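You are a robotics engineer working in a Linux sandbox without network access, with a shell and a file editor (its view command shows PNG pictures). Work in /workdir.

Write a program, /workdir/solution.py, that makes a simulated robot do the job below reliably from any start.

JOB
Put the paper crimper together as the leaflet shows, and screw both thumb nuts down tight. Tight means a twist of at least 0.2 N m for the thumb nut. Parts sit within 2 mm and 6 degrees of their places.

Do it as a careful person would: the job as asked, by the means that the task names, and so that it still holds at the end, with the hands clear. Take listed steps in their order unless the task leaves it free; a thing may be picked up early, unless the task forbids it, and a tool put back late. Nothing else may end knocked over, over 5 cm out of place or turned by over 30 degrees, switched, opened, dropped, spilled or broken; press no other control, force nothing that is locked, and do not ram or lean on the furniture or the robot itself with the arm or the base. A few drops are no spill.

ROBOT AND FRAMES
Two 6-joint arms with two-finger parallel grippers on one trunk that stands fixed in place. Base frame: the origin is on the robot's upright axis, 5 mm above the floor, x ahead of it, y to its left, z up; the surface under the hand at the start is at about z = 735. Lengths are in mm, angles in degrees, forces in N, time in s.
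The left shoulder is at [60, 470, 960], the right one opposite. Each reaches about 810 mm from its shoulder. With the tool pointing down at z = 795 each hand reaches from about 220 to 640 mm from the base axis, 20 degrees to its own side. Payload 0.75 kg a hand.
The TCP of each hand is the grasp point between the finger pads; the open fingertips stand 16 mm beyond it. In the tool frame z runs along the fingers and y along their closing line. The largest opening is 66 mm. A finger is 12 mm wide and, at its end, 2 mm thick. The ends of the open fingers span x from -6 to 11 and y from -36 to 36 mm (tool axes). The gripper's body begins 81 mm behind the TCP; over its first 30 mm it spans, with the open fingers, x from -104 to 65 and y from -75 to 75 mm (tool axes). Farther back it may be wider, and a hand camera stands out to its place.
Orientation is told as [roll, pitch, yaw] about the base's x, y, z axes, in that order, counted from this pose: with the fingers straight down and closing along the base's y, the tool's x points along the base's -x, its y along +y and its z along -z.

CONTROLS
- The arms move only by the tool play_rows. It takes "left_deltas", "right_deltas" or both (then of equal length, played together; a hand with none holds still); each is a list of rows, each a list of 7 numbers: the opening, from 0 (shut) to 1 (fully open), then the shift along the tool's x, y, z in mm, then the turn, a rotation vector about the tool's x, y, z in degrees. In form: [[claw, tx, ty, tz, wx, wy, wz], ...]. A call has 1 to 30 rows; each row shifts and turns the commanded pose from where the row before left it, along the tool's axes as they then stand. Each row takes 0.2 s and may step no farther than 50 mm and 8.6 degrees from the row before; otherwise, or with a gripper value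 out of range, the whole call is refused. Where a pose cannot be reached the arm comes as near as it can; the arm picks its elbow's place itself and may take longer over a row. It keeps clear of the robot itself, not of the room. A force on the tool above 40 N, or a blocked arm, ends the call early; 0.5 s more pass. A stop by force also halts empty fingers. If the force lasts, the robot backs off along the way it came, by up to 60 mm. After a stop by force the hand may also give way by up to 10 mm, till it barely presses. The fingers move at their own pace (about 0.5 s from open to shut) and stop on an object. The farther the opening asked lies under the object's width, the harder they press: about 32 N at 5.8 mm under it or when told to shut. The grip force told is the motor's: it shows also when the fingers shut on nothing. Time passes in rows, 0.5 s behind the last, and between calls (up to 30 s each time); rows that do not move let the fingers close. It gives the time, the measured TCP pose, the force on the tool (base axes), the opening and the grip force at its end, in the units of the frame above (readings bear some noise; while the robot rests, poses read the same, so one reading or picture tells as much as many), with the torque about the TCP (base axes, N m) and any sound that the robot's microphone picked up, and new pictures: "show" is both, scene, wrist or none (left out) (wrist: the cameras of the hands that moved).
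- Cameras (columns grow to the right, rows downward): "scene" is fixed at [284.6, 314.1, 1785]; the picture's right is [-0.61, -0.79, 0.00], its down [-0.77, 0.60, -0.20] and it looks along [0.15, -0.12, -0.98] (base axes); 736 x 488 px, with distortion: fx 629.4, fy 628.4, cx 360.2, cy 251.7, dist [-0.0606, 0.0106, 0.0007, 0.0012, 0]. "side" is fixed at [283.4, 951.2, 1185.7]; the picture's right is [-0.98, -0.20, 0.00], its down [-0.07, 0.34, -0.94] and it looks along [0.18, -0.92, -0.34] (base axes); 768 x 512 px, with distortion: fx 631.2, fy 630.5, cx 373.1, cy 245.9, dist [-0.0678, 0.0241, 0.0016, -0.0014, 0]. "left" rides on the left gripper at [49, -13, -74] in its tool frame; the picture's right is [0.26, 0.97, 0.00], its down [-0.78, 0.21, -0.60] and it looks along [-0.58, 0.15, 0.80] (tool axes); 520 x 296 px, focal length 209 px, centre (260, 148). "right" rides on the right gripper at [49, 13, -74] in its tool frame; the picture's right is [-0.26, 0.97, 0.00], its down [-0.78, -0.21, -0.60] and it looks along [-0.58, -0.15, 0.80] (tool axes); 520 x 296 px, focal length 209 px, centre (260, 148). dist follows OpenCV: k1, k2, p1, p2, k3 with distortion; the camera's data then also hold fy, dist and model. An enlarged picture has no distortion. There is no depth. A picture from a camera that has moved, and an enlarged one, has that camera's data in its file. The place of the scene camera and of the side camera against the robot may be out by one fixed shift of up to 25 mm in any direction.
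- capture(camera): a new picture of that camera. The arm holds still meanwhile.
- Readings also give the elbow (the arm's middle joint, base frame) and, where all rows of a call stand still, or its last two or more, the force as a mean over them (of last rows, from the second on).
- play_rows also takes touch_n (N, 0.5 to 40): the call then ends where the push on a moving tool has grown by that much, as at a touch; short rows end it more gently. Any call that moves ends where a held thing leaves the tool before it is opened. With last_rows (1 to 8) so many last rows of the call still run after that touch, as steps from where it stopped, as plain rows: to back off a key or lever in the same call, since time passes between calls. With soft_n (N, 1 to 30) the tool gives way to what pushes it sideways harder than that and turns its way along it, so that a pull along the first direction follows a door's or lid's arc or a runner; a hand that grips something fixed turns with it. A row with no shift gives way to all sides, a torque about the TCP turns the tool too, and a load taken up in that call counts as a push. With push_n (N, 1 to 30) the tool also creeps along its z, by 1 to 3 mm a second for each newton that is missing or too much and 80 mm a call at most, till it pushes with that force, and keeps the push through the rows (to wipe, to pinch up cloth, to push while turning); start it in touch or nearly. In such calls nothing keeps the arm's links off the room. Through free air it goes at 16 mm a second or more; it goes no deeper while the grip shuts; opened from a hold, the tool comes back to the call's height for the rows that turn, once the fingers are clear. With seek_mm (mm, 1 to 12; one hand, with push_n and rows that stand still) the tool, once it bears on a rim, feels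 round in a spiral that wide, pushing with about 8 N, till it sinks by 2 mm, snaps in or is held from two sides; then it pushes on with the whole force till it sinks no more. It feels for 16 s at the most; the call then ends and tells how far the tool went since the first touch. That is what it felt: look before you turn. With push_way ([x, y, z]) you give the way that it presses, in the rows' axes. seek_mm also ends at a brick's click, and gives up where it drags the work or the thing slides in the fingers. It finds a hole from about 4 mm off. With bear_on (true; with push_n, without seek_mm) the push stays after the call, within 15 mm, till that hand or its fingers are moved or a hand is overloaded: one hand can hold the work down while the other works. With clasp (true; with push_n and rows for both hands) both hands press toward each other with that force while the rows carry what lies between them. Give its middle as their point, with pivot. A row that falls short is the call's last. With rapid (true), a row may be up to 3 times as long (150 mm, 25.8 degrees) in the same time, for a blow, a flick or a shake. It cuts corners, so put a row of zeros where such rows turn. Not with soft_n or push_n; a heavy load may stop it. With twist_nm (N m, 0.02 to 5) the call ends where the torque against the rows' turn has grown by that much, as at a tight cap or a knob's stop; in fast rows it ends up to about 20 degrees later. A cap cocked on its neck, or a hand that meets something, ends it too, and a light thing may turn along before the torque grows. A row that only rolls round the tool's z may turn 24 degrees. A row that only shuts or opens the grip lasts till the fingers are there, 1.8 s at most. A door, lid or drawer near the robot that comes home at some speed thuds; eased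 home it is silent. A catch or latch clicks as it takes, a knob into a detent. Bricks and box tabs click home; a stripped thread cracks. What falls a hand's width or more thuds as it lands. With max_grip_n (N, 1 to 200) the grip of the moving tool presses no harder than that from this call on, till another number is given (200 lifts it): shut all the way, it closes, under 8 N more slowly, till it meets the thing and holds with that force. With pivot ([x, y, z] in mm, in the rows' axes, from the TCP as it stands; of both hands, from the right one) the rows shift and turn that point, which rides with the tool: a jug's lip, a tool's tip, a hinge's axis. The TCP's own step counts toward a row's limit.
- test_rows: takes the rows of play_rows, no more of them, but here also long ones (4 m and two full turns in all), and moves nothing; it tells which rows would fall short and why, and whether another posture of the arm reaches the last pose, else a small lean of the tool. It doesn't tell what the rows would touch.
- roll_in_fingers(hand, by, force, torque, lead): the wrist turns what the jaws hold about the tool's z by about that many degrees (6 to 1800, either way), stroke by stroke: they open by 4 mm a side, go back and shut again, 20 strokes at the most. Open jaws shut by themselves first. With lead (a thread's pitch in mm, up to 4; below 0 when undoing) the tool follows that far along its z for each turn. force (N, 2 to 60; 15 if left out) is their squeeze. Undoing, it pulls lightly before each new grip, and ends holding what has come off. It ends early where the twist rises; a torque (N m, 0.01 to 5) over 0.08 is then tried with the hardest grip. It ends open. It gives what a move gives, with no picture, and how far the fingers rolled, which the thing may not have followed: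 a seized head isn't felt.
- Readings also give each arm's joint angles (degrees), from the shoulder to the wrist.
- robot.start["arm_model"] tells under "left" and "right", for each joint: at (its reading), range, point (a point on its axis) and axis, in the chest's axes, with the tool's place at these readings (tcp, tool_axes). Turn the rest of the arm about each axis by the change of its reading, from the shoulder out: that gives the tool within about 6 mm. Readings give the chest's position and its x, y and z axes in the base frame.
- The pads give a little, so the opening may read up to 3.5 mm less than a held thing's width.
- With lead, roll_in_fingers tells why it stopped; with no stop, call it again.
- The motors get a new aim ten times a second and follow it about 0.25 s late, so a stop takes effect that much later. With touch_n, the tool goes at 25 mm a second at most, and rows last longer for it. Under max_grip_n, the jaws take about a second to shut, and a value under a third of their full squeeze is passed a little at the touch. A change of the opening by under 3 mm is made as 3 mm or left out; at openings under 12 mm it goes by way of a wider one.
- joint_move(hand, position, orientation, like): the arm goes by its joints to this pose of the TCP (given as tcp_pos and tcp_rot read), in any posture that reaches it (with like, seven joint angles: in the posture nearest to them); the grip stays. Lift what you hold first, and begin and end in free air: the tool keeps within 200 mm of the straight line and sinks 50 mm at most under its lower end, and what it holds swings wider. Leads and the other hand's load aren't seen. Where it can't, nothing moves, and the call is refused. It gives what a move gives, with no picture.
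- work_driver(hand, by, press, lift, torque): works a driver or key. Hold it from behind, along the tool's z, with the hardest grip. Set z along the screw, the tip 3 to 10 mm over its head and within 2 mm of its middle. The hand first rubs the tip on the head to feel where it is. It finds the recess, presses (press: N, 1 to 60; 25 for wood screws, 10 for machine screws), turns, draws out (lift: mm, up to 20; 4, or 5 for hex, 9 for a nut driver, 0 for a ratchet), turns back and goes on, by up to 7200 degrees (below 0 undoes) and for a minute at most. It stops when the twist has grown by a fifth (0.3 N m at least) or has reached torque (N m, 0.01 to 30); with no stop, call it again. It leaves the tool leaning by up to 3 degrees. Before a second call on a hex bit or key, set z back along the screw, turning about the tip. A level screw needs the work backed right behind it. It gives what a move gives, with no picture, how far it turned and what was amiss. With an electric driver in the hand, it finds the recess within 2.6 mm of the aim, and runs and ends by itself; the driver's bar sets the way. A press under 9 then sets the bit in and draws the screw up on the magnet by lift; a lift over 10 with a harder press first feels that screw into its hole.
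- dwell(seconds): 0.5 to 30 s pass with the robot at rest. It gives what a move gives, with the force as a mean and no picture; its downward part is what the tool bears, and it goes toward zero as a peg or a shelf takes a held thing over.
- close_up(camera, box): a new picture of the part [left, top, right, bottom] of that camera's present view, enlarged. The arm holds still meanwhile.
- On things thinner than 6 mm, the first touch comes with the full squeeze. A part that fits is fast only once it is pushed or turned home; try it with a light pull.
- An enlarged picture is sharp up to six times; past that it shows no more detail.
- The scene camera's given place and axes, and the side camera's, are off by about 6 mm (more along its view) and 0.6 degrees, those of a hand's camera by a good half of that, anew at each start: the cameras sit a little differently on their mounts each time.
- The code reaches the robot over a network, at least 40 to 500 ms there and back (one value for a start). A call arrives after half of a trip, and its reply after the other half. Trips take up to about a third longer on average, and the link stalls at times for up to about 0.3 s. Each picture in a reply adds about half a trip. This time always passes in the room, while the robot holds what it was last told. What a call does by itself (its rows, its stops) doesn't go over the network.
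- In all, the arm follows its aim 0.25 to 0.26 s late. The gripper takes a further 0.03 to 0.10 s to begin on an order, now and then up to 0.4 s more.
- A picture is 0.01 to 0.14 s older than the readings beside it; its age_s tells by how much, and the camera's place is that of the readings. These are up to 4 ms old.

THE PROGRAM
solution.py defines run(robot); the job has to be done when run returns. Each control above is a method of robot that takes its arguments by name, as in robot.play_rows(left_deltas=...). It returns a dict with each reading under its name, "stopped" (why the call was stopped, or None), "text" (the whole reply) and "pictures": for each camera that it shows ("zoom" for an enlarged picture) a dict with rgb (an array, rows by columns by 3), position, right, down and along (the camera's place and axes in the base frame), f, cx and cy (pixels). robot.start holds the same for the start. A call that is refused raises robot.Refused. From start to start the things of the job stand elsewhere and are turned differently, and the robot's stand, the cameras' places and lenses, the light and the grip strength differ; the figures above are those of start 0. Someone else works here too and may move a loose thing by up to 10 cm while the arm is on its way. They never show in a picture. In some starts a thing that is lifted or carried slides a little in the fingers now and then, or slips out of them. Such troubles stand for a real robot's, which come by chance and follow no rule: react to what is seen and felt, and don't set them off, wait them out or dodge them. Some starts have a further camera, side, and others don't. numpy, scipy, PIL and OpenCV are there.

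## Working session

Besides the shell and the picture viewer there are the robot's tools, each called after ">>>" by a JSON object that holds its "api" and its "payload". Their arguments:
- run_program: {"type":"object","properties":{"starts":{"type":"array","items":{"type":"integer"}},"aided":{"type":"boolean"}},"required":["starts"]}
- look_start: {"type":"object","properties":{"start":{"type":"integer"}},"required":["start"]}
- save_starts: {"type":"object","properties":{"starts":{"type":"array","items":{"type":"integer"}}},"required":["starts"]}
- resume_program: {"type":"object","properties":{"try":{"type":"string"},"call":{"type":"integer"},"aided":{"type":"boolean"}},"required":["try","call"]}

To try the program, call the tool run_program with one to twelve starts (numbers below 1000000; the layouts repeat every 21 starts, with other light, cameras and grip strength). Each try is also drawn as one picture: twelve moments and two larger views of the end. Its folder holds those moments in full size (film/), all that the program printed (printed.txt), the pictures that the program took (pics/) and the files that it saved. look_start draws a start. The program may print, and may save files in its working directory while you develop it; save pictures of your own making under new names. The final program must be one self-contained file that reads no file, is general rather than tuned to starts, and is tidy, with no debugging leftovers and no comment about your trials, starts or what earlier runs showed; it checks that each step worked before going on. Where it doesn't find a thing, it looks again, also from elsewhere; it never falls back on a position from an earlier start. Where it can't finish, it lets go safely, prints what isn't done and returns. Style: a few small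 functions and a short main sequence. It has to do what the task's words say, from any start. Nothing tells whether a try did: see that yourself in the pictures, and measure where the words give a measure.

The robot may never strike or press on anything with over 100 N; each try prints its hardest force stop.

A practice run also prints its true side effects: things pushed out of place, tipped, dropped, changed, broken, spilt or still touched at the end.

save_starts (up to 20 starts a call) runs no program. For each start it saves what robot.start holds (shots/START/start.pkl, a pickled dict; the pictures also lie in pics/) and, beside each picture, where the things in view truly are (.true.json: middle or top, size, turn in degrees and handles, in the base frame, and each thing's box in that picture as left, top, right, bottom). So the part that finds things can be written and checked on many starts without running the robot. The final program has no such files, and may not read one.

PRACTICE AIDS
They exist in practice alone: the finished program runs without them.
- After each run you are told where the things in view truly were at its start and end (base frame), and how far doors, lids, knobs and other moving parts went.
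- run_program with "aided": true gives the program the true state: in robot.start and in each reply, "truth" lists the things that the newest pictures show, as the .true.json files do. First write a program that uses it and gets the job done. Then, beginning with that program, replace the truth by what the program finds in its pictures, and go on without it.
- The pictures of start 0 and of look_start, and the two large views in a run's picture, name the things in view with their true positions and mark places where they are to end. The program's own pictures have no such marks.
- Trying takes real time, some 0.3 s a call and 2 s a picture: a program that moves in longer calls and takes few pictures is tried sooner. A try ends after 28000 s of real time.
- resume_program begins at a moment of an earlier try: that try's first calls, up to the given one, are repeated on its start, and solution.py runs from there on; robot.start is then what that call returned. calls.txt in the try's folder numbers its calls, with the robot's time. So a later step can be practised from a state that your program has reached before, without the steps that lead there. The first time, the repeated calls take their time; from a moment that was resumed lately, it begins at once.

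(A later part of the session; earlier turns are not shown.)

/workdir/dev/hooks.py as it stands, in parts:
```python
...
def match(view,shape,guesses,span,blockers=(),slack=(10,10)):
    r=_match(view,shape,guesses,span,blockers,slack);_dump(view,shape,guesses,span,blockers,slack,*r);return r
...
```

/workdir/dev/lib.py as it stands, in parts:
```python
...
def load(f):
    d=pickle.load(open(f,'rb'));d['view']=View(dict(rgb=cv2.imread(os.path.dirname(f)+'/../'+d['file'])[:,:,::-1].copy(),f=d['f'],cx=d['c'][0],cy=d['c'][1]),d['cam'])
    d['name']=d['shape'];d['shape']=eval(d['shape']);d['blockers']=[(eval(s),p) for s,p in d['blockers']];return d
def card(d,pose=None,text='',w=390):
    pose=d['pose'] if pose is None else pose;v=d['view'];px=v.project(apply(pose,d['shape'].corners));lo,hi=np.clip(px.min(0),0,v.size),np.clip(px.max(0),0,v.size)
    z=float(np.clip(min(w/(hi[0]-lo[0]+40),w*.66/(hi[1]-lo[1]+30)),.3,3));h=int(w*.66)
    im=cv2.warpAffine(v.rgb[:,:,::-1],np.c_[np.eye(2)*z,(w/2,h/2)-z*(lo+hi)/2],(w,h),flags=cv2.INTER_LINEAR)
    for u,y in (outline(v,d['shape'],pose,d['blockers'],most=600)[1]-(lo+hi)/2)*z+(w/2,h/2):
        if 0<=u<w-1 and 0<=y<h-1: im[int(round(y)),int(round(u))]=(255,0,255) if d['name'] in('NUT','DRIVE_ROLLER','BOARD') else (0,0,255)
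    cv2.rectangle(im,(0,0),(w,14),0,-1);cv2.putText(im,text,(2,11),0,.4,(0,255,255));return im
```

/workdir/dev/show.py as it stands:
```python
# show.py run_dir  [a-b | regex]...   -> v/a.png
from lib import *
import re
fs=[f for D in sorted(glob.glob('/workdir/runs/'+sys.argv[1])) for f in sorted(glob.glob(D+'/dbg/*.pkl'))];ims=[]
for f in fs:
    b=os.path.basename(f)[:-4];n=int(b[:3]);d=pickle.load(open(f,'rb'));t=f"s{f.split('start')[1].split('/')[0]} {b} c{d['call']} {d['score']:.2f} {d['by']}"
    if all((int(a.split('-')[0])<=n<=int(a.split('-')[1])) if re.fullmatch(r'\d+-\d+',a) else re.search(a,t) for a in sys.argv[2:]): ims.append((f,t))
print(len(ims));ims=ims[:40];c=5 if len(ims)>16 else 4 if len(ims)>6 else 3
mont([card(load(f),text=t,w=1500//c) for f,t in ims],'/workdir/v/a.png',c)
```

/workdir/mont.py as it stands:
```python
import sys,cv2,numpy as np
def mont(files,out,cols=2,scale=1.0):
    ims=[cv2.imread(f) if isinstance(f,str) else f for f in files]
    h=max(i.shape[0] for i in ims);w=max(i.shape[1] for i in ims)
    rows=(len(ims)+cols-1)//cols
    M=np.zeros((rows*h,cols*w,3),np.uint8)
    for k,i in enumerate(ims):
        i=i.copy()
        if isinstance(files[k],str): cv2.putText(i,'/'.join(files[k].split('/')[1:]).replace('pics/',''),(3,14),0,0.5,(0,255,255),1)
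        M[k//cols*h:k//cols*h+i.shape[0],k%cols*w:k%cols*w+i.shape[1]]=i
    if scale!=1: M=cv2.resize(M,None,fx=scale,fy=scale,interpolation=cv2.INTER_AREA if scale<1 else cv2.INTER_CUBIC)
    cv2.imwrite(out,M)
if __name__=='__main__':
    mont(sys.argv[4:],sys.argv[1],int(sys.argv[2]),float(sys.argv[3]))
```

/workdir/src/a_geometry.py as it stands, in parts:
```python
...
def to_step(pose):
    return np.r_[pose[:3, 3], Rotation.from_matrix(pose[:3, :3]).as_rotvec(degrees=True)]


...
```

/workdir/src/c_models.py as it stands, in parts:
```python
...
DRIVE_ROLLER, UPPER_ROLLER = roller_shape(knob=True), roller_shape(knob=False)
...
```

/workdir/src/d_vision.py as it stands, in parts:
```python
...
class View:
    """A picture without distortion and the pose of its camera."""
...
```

```bash
cd /workdir; cut -c1-210 runs/016_start0/log.txt | tail -n +12; tail -3 runs/016_start5/calls.txt | cut -c1-300; python dev/show.py 016_start0 'offset|check_hold|pick'
```

```text
[71] cal L [ 0.4  0.1  0.  -1.3  0.9  0.4 -0.1  0.2] R [ 0.  -0.1  0.3  0.2  0.4 -1.4  0.3 -0.1] table 733.8 scene [  7.1 -14.4  11.4   0.4   0.3  -0.3]
[96] search scene 8.7s
[96]    leaflet: [697.  256.2 733.2] yaw -97.0 tilt 0.5
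[96]    frame: [560.5 287.8 733.1] yaw -94.2 tilt 0.0 err [-1.5 -0.2 -1.5] true yaw -94.0 tilt 0
[96]    parts board: [503.4   4.4 733.8] yaw -89.6 tilt 0.0
[96]    drive roller: [563.2  75.7 765.4] yaw -90.2 tilt 0.0 err [-1.8 -0.7 -1.6] true yaw 87.0 tilt 90
[96]    upper roller: [497.9  74.6 765.7] yaw -88.3 tilt 0.0 err [-2.1 -1.4 -1.3] true yaw -84.0 tilt 90
[96]    top plate: [429.2  69.2 757.8] yaw -89.6 tilt 0.0 err [-2.8 -0.8 -1.2] true yaw -90.0 tilt 0
[96]    thumb nut: [ 340.7 -187.9  741.6] yaw 179.9 tilt 0.0 err [-3.3 -0.9 -1.3] true yaw -148.0 tilt 0
[96]    thumb nut: [311.7 101.7 741.6] yaw 179.9 tilt 0.0 err [-3.3 -2.3 -1.3] true yaw -107.0 tilt 0
[96]    bearing block: [469.4 -69.7 749.8] yaw -72.1 tilt 0.0 err [-2.6 -0.7 -1.2] true yaw -72.0 tilt 0
[96]    bearing block: [ 494.  -112.7  749.3] yaw 172.8 tilt 0.0 err [-3.  -1.7 -1.7] true yaw -7.0 tilt 0
[99]   examine roller d60 0.55 moved [-0.  -0.3  0.4 -0.1  2.   2.4] 
[99] PICK drive roller: [562.9  75.7 765.8] yaw -87.8 tilt 2.0 err [-1.7 -0.6 -1.6] true yaw 87.0 tilt 90 | left lean 25 w 29 cost 6 final True t 109.3
[103]   pick roller d61 0.53 moved [ 0.5  0.3 -3.5 -0.2 -2.8 -1.6] 
[106]   pick roller d62 0.57 moved [ 0.5  0.2 -0.2 -0.2 -1.1 -0.3] 
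[115]   check_hold roller d63 0.61 moved [ 0.1 -0.2  1.4  0.2  0.8  0.7] 
[115] INSERT open 28.4 slip [-1.3 -0.3  0.3  0.1  1.   0.8] t 138.2
[119]   check_hold roller d64 0.62 moved [ 1.1  1.2 -0.5 -0.   0.4 -0.8] 
[120]   offset frame d65 0.72 moved [ 0.  -1.5  0.9 -0.2  0.1  0.2] HELD in frame [  1.2   2.  124.2 -25.1   0.1  -0.9] F [21.2 -7.4 -1.6]
[122]   check_hold roller d66 0.60 moved [-0.1  0.1  0.2 -0.2  0.1  0. ] 
[123]   offset frame d67 0.73 moved [-0.  -0.  -0.2  0.1  0.1 -0. ] HELD in frame [ -0.4   1.2 112.1 -25.3   0.3  -0.5] F [ 4.8 -2.7  3.4]
[128]   check_hold roller d68 0.61 moved [ 0.1  0.3  0.4  0.1  0.2 -0.5] 
[129]   offset frame d69 0.72 moved [ 0.1  0.2  0.2 -0.  -0.   0.1] HELD in frame [  0.   -0.3  97.9 -25.1   0.2  -0.5] F [0.3 0.6 1.3]
[131]   check_hold roller d70 0.62 moved [ 0.1  0.1  0.  -0.1  0.8  0.5] 
[132]   offset frame d71 0.75 moved [ 0.2 -0.4 -0.1 -0.1 -0.  -0.1] HELD in frame [  0.8   1.4  91.  -24.9   1.   -0. ] F [ 6.4 -1.9  5.4]
[134]   check_hold roller d72 0.61 moved [ 0.   0.1  0.  -0.1 -0.1  0. ] 
[135]   offset frame d73 0.77 moved [-0.4  0.4 -0.4  0.  -0.   0.1] HELD in frame [  0.9   1.2  81.6 -24.9   0.   -0.5] F [ 6.7 -4.   5.3]
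[137]   check_hold roller d74 0.60 moved [ 0.  -0.4 -0.7 -0.3  0.7 -1.5] 
[138]   offset frame d75 0.77 moved [ 0.  -0.   0.2  0.1  0.1 -0. ] HELD in frame [  1.    0.7  70.1 -25.    0.1  -2. ] F [ 7.3 -3.3  3.1]
[140]   check_hold roller d76 0.59 moved [ 0.   0.3 -0.1 -0.   0.  -0.4] 
[141]   offset frame d77 0.79 moved [ 0.2  0.1 -0.  -0.1 -0.  -0.1] HELD in frame [  0.9   1.   61.3 -25.    0.4  -1.8] F [ 5.  -1.5  5.6]
[143]   check_hold roller d78 0.65 moved [ 0.6  2.4 -1.1 -0.5 -1.3  0.2] 
[144]   offset frame d79 0.80 moved [ 0.1  0.1  0.6  0.  -0.1 -0. ] HELD in frame [  1.4   2.6  49.2 -25.5  -0.8  -0.8] F [ 6.5 -1.6  5.8]
[148]   insert roller d80 0.76 moved [-4.7 -2.   2.3 -0.4  1.   1. ] in frame [-4.7 -0.9 49.9] yaw 0.5 tilt 25.4
[152]   examine roller d81 0.55 moved [ 0.7  1.8 -6.8  0.6  0.  -2.2] 
[152] PICK upper roller: [499.7  74.  759. ] yaw -90.6 tilt 0.6 err [ 1.7 -2.  -8. ] true yaw 1.0 tilt 90 | left lean 6 w 29 cost 1 final True t 181.8
[156]   pick roller d82 0.53 moved [ 0.3 -2.6  2.3  0.2 -2.4 -1.9] 
[159]   pick roller d83 0.55 moved [-0.4  0.5  0.3  0.4  0.2  0.4] 
[165]   check_hold roller d84 0.53 moved [ 0.6  1.9  0.1 -0.6 -1.  -0.5] 
[165] INSERT open 28.4 slip [ 0.7  2.2  0.2 -0.4 -1.1 -0.5] t 203.5
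[169]   check_hold roller d85 0.50 moved [ 0.3  0.3 -0.5  0.3  1.   0.2] 
[170]   offset frame d86 0.70 moved [-0.6 -0.4 -0.3 -0.1  0.2  0.1] HELD in frame [  1.3   0.7 125.1  -4.7   0.8   0.1] F [19.1 -9.3 -1.9]
[172]   check_hold roller d87 0.61 moved [ 0.7 -1.6  0.1 -0.4  0.6  1.8] 
[173]   offset frame d88 0.70 moved [ 0.3  0.1 -0.2  0.1 -0.1 -0.1] HELD in frame [  1.1  -1.9 110.6  -5.7   0.9   2.1] F [ 7.  -3.9  3.9]
[179]   check_hold roller d89 0.61 moved [-0.6 -0.2  0.8 -0.5  0.6  0.2] 
[180]   offset frame d90 0.74 moved [ 0.1  0.1 -0.1 -0.  -0.   0.1] HELD in frame [ -1.1   0.2 101.2  -5.2   0.5   0.1] F [ 5.8 -1.5  3.6]
[182]   check_hold roller d91 0.56 moved [ 0.7  1.6 -1.3  0.5  5.1  0.5] 
[183]   offset frame d92 0.77 moved [-0.   0.1 -0.1  0.   0.1  0.1] HELD in frame [ 0.5  2.2 91.  -4.3  4.8  0.7] F [ 4.8 -1.5  5.9]
[185]   check_hold roller d93 0.57 moved [ 1.4 -0.1 -0.5  0.5  2.2  0.6] 
[186]   offset frame d94 0.76 moved [ 0.2 -0.1  0.1 -0.  -0.1 -0. ] HELD in frame [ 3.6  2.  81.6 -4.   2.   0.9] F [ 0.7 -1.1  1. ]
[190]   insert roller d95 0.74 moved [-1.5 -0.7  2.9 -0.1  2.8  0.9] in frame [-1.5 -0.4 79.9] yaw 0.6 tilt 5.8
[194]   examine block d97 0.91 moved [-1.2 -0.9 -1.  -0.1  0.   0.1] 
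[194] PICK bearing block: [468.2 -68.8 748.9] yaw -72.0 tilt 0.1 err [-2.8 -0.8 -2.1] true yaw -72.0 tilt 0 | right lean 0 w 20 cost 0 final False t 241.1
[199]   pick block d98 0.93 moved [-0.7 -0.   1.1 -0.1  0.4 -0.2] 
[202]   pick block d99 0.92 moved [ 0.2  0.1  0.3  0.1 -0.2  0. ] 
[208]   check_hold block d100 0.86 moved [-0.2  0.4  0.   0.4  0.1  0. ] 
[208] SET_DOWN [330.  -30.  741.8] yaw -30.0 tilt 0.0 t 267.5
[212]   check_hold block d101 0.71 moved [ 0.2  0.2 -0.4 -0.8 -0.1 -0.2] 
[221]   examine block d103 0.84 moved [-0.1 -0.8 -0.3 -0.   0.   0.6] 
[221] PICK bearing block: [330.7 -30.6 740.9] yaw -29.3 tilt 0.1 err [-2.3 -1.6 -2.1] true yaw -30.0 tilt 0 | left lean 0 w 20 cost 0 final True t 292.3
[225]   pick block d104 0.80 moved [-0.6 -0.   0.4 -0.1  0.2 -0.1] 
[228]   pick block d105 0.77 moved [ 0.   0.1 -0.1  0.  -0.   0.1] 
[237]   check_hold block d106 0.74 moved [-0.6 -0.5  0.2  0.3 -0.7  0.2] 
[237] INSERT open 18.5 slip [ 0.1 -0.2  0.6  0.2 -0.8  0.3] t 321.9
[241]   check_hold block d107 0.79 moved [ 0.1 -0.1 -0.2  0.7  1.2  0. ] 
[242]   offset frame d108 0.80 moved [-0.6 -0.1  0.3 -0.2  0.1 -0. ] HELD in frame [  41.1    0.1  129.4    2.1   -0.5 -179.8] F [ 22.  -10.9   0. ]
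[244]   check_hold block d109 0.79 moved [ 0.  -0.  -0.1  0.  -0.2  0. ] 
[245]   offset frame d110 0.80 moved [ 0.3 -0.2 -0.3 -0.  -0.   0.1] HELD in frame [  40.     0.2  114.7   -0.     0.2 -180. ] F [ 6.8 -2.4  5.6]
[249]   check_hold block d111 0.81 moved [-0.   0.   0.2 -2.  -0.3 -0.1] 
[250]   offset frame d112 0.81 moved [ 0.   0.  -0.3  0.1  0.  -0. ] HELD in frame [ 40.5  -0.3 101.7   0.1  -3.4 179.9] F [-10.5   4.2  -0.5]
[252]   check_hold block d113 0.78 moved [-0.1  0.1  0.3  0.2  0.2 -0.2] 
[253]   offset frame d114 0.81 moved [-0.2  0.1  0.1 -0.  -0.  -0.1] HELD in frame [ 40.3  -0.   93.6  -0.4  -0.1 179.9] F [-19.4   7.9   0. ]
[257]   insert block d115 0.87 moved [-0.2 -0.2 -1.1 -0.3  0.5 -0. ] in frame [40.2  0.2 88.9] yaw 180.0 tilt 0.6
[261]   examine block d117 0.87 moved [ 0.7 -0.7 -0.8 -0.1 -0.1 -0.2] 
[261] PICK bearing block: [ 493.3 -111.9  748.5] yaw 172.7 tilt 0.2 err [-1.7 -0.9 -2.5] true yaw -8.0 tilt 0 | right lean 0 w 20 cost 0 final False t 352.1
[266]   pick block d118 0.93 moved [ 1.  -1.4  1.7  0.2  0.  -0.2] 
[269]   pick block d119 0.89 moved [-0.1  0.1  0.1 -0.1 -0.2 -0. ] 
[275]   check_hold block d120 0.75 moved [ 0.1  0.4 -0.4 -0.   0.3 -0.2] 
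[275] SET_DOWN [330.  -30.  741.8] yaw 150.0 tilt 0.0 t 378.9
[279]   check_hold block d121 0.74 moved [ 0.   0.   0.1 -0.1 -0.   0. ] 
[288]   examine block d123 0.85 moved [ 0.1  0.7 -0.4  0.  -0.1  0.6] 
[288] PICK bearing block: [330.1 -30.  741. ] yaw 150.5 tilt 0.1 err [-2.9 -1.  -2. ] true yaw -30.0 tilt 0 | left lean 0 w 20 cost 0 final True t 404.1
[292]   sight FAILED bearing block dbg 124 0.09
[292] cpu 31.5
61 76.6 s close_up
62 79.8 s joint_move
63 81.5 s play_rows
52
```

View /workdir/v/a.png

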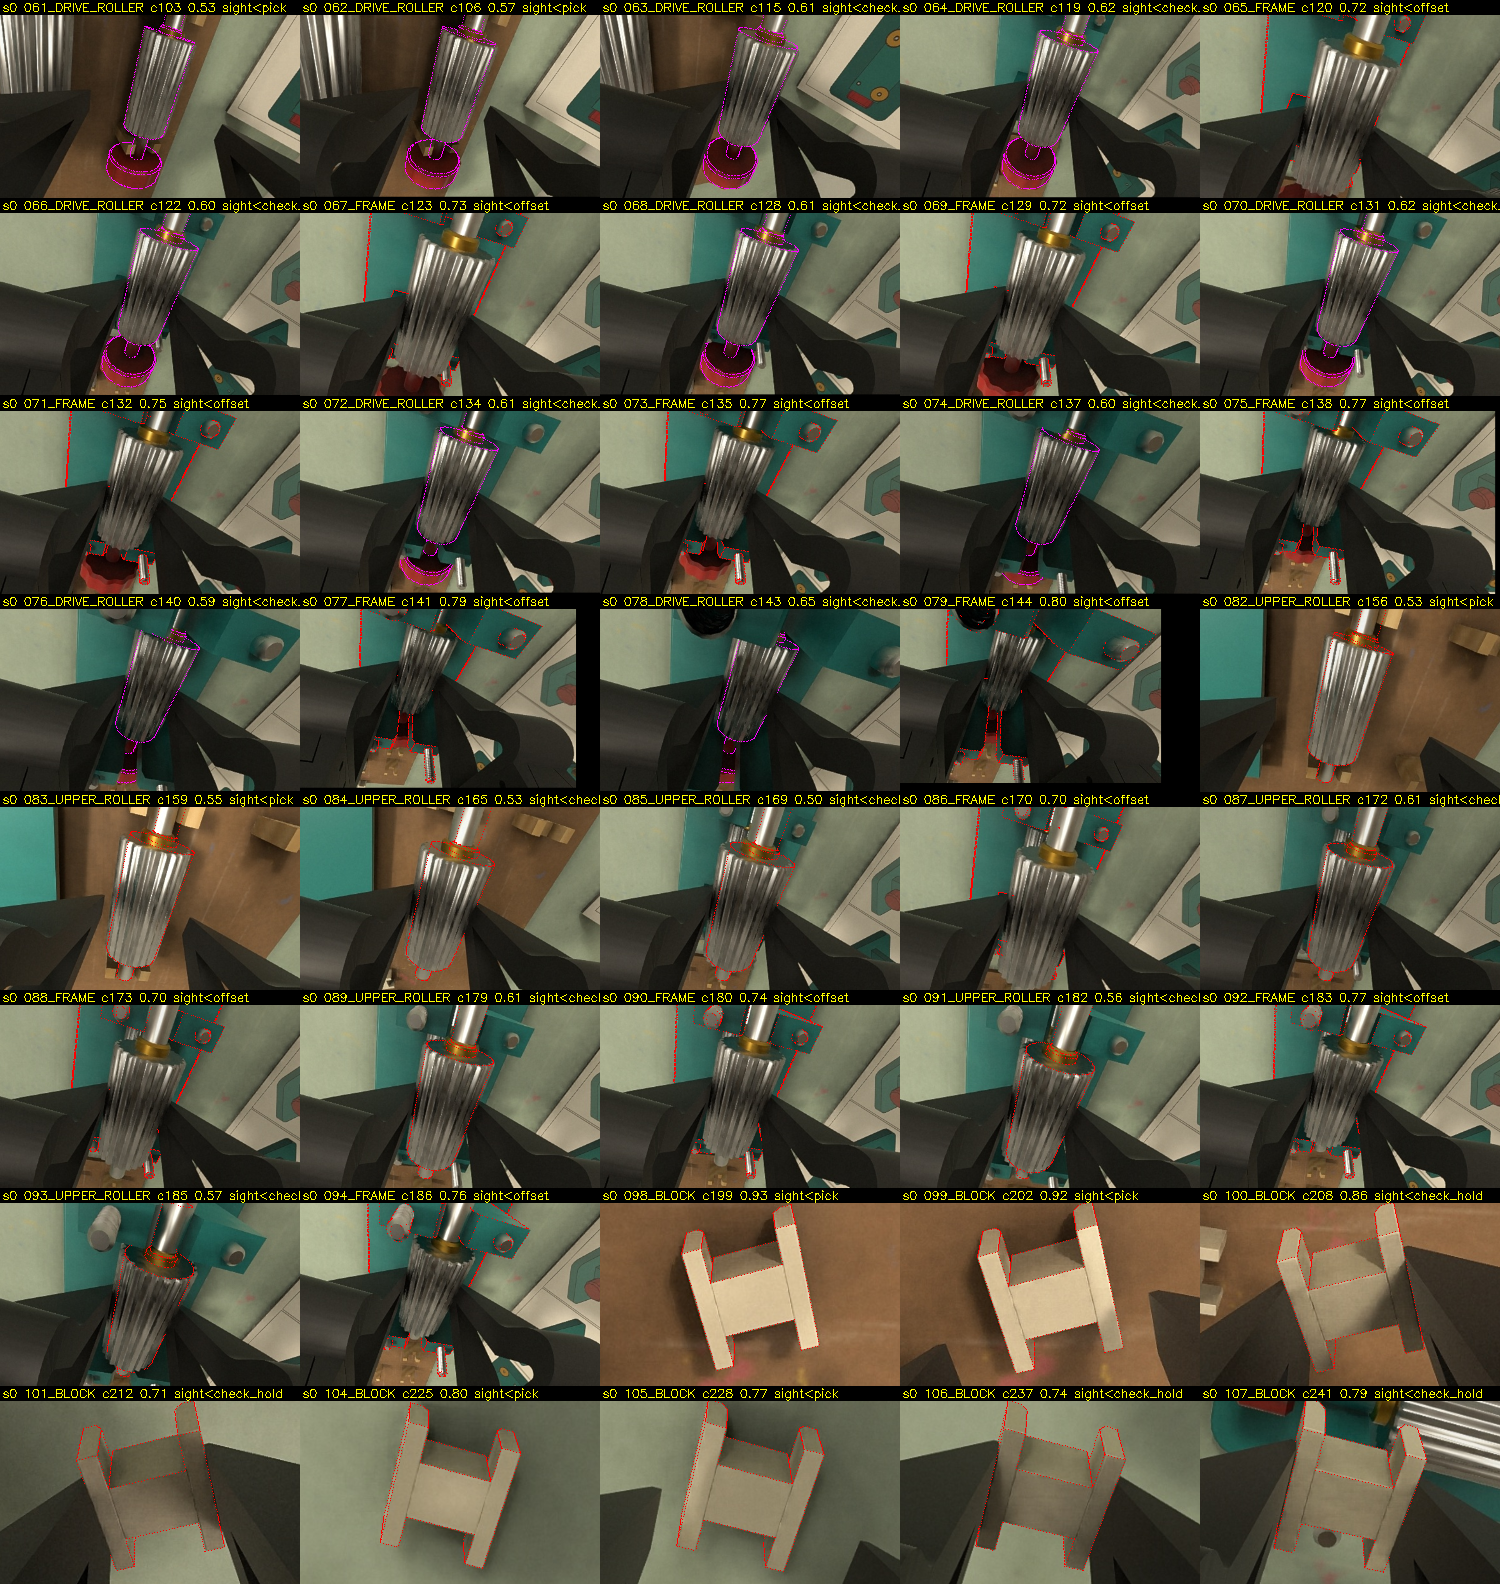

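```bash
cd /workdir
cat > dev/roll.py <<'EOF'
from lib import *
ims=[]
for n in ['061','066','082','085','089','080','095','081']:
    d=load(glob.glob(f'/workdir/runs/016_start0/dbg/{n}*.pkl')[0]);ims.append(d['view'].rgb[:,:,::-1].copy());print(n,d['view'].rgb.shape,d['view'].f)
mont(ims,'/workdir/v/a.png',3)
EOF
python dev/roll.py
```

```text
061 (296, 520, 3) 306.3
066 (296, 520, 3) 254.7
082 (296, 520, 3) 359.9
085 (296, 520, 3) 294.7
089 (296, 520, 3) 296.2
080 (296, 520, 3) 302.9
095 (296, 520, 3) 375.2
081 (296, 520, 3) 479.1
```

View /workdir/v/a.png

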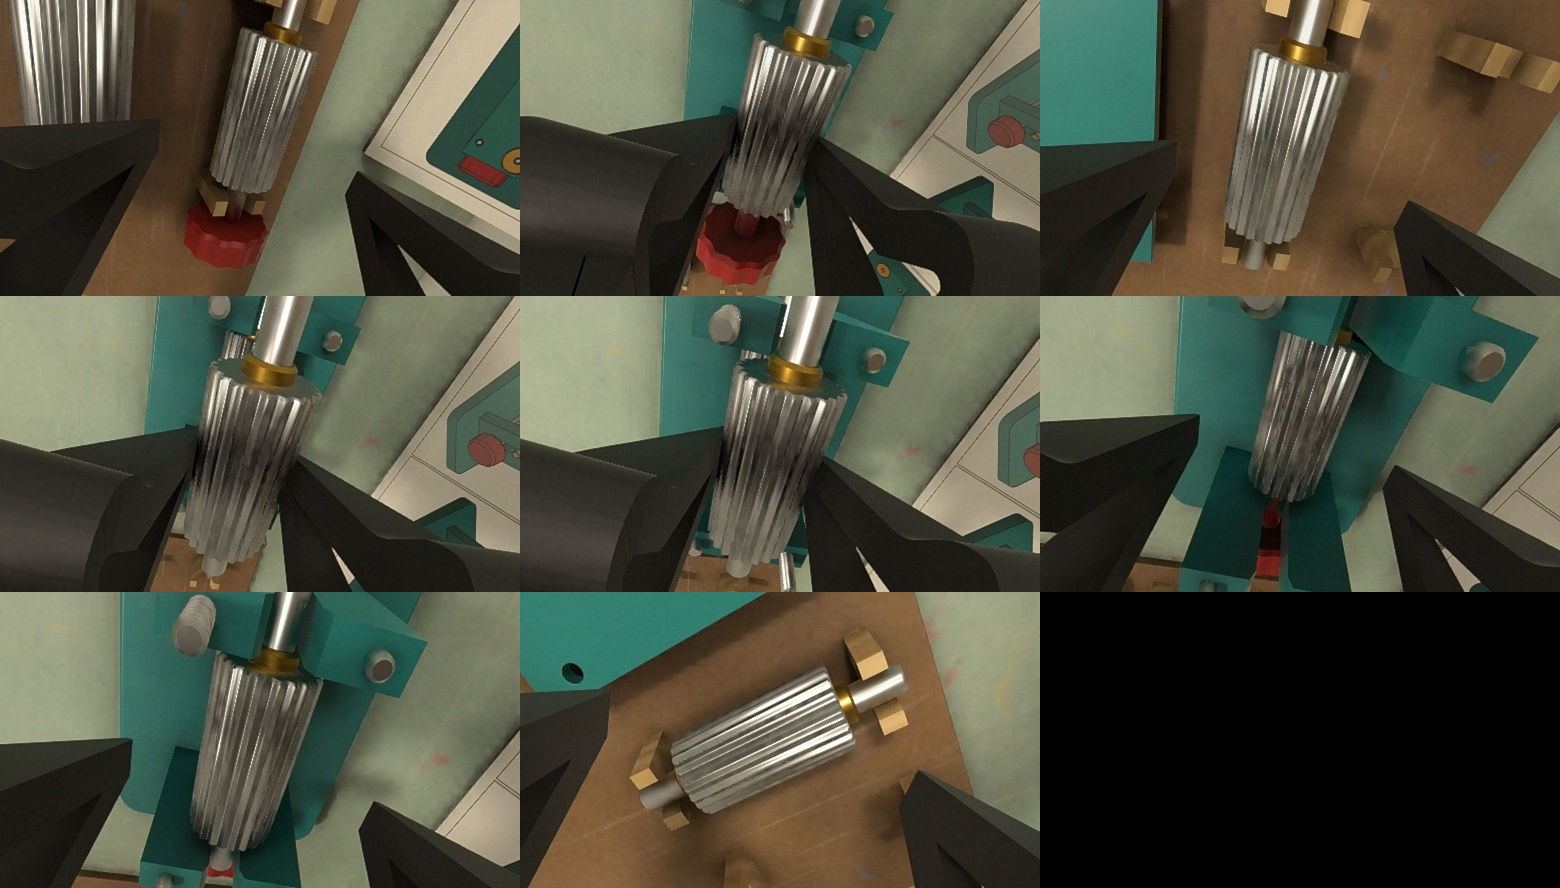

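```bash
cd /workdir && cat > dev/roll.py <<'EOF'
from lib import *
def hues(view,gain,lum,c=12):
    l=np.log(cv2.GaussianBlur(view.rgb,(0,0),0.6)+float(c));m=l.mean(2,keepdims=True)
    return View(dict(rgb=100*np.exp(gain*(l-m)+lum*(m-4.5)),f=view.f,cx=view.centre[0]+.5,cy=view.centre[1]+.5),view.pose)
D={int(os.path.basename(f)[:3]):load(f) for f in sorted(glob.glob('/workdir/runs/016_start0/dbg/*ROLLER.pkl'))}
for gain,lum,rough in [(1,1,.5),(2,.1,.5),(2,0,.5),(2,.1,.3),(3,.2,.4),(3,0.1,.4)]:
    DRIVE_ROLLER.rough=UPPER_ROLLER.rough=rough;R={};ims=[]
    for n,d in D.items():
        if n<60: continue
        v=hues(d['view'],gain,lum);p,s=match(v,d['shape'],d['guesses'],d['span'],d['blockers']);R[n]=p,s
        if n in(60,61,66,78,80,81,82,85,89,93,95,91): ims.append(card(d,p,f'{n} {s:.2f}',500))
    o=f'{gain} {lum} {rough} score {np.mean([s for p,s in R.values()]):.2f}'
    for seq in ([63,64,66,68,70,72,74,76,78],[84,85,87,89,91]):
        H=[inv(D[n]['cam'])@R[n][0] for n in seq];o+=f' | {np.std([to_step(inv(H[0])@h) for h in H],axis=0)}'
    print(o,[round(R[n][0][2,3],1) for n in (60,61,62,81,82,83)])
mont(ims,'/workdir/v/a.png',3)
EOF
python dev/roll.py | sed 's/np.float64//g'
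```

```text
1 1 0.5 score 0.57 | [0.5  0.99 0.64 0.39 0.89 0.92] | [0.45 0.66 0.77 0.28 2.04 1.04] [(765.7), (762.3), (762.2), (759.3), (760.0), (761.6)]
2 0.1 0.5 score 0.54 | [0.55 0.67 1.55 0.48 1.35 0.86] | [0.49 0.12 1.06 0.26 2.24 0.45] [(765.9), (765.7), (767.0), (766.5), (761.0), (767.3)]
2 0 0.5 score 0.54 | [0.57 0.82 1.57 0.37 1.44 0.8 ] | [0.52 0.12 1.12 0.3  2.31 0.44] [(765.9), (765.2), (767.0), (766.3), (761.1), (761.3)]
2 0.1 0.3 score 0.46 | [0.6  0.6  1.54 0.4  1.25 0.86] | [0.45 0.33 0.94 0.29 1.95 0.15] [(766.0), (765.1), (767.0), (766.1), (761.0), (765.9)]
3 0.2 0.4 score 0.51 | [0.41 0.53 1.28 0.36 1.24 0.95] | [0.62 0.41 1.27 0.26 2.37 0.48] [(766.1), (766.0), (767.2), (766.5), (761.1), (762.2)]
3 0.1 0.4 score 0.51 | [0.63 0.79 1.64 0.39 1.37 0.95] | [0.47 0.22 0.98 0.31 2.17 0.62] [(766.0), (766.0), (767.1), (766.2), (761.0), (765.9)]
```

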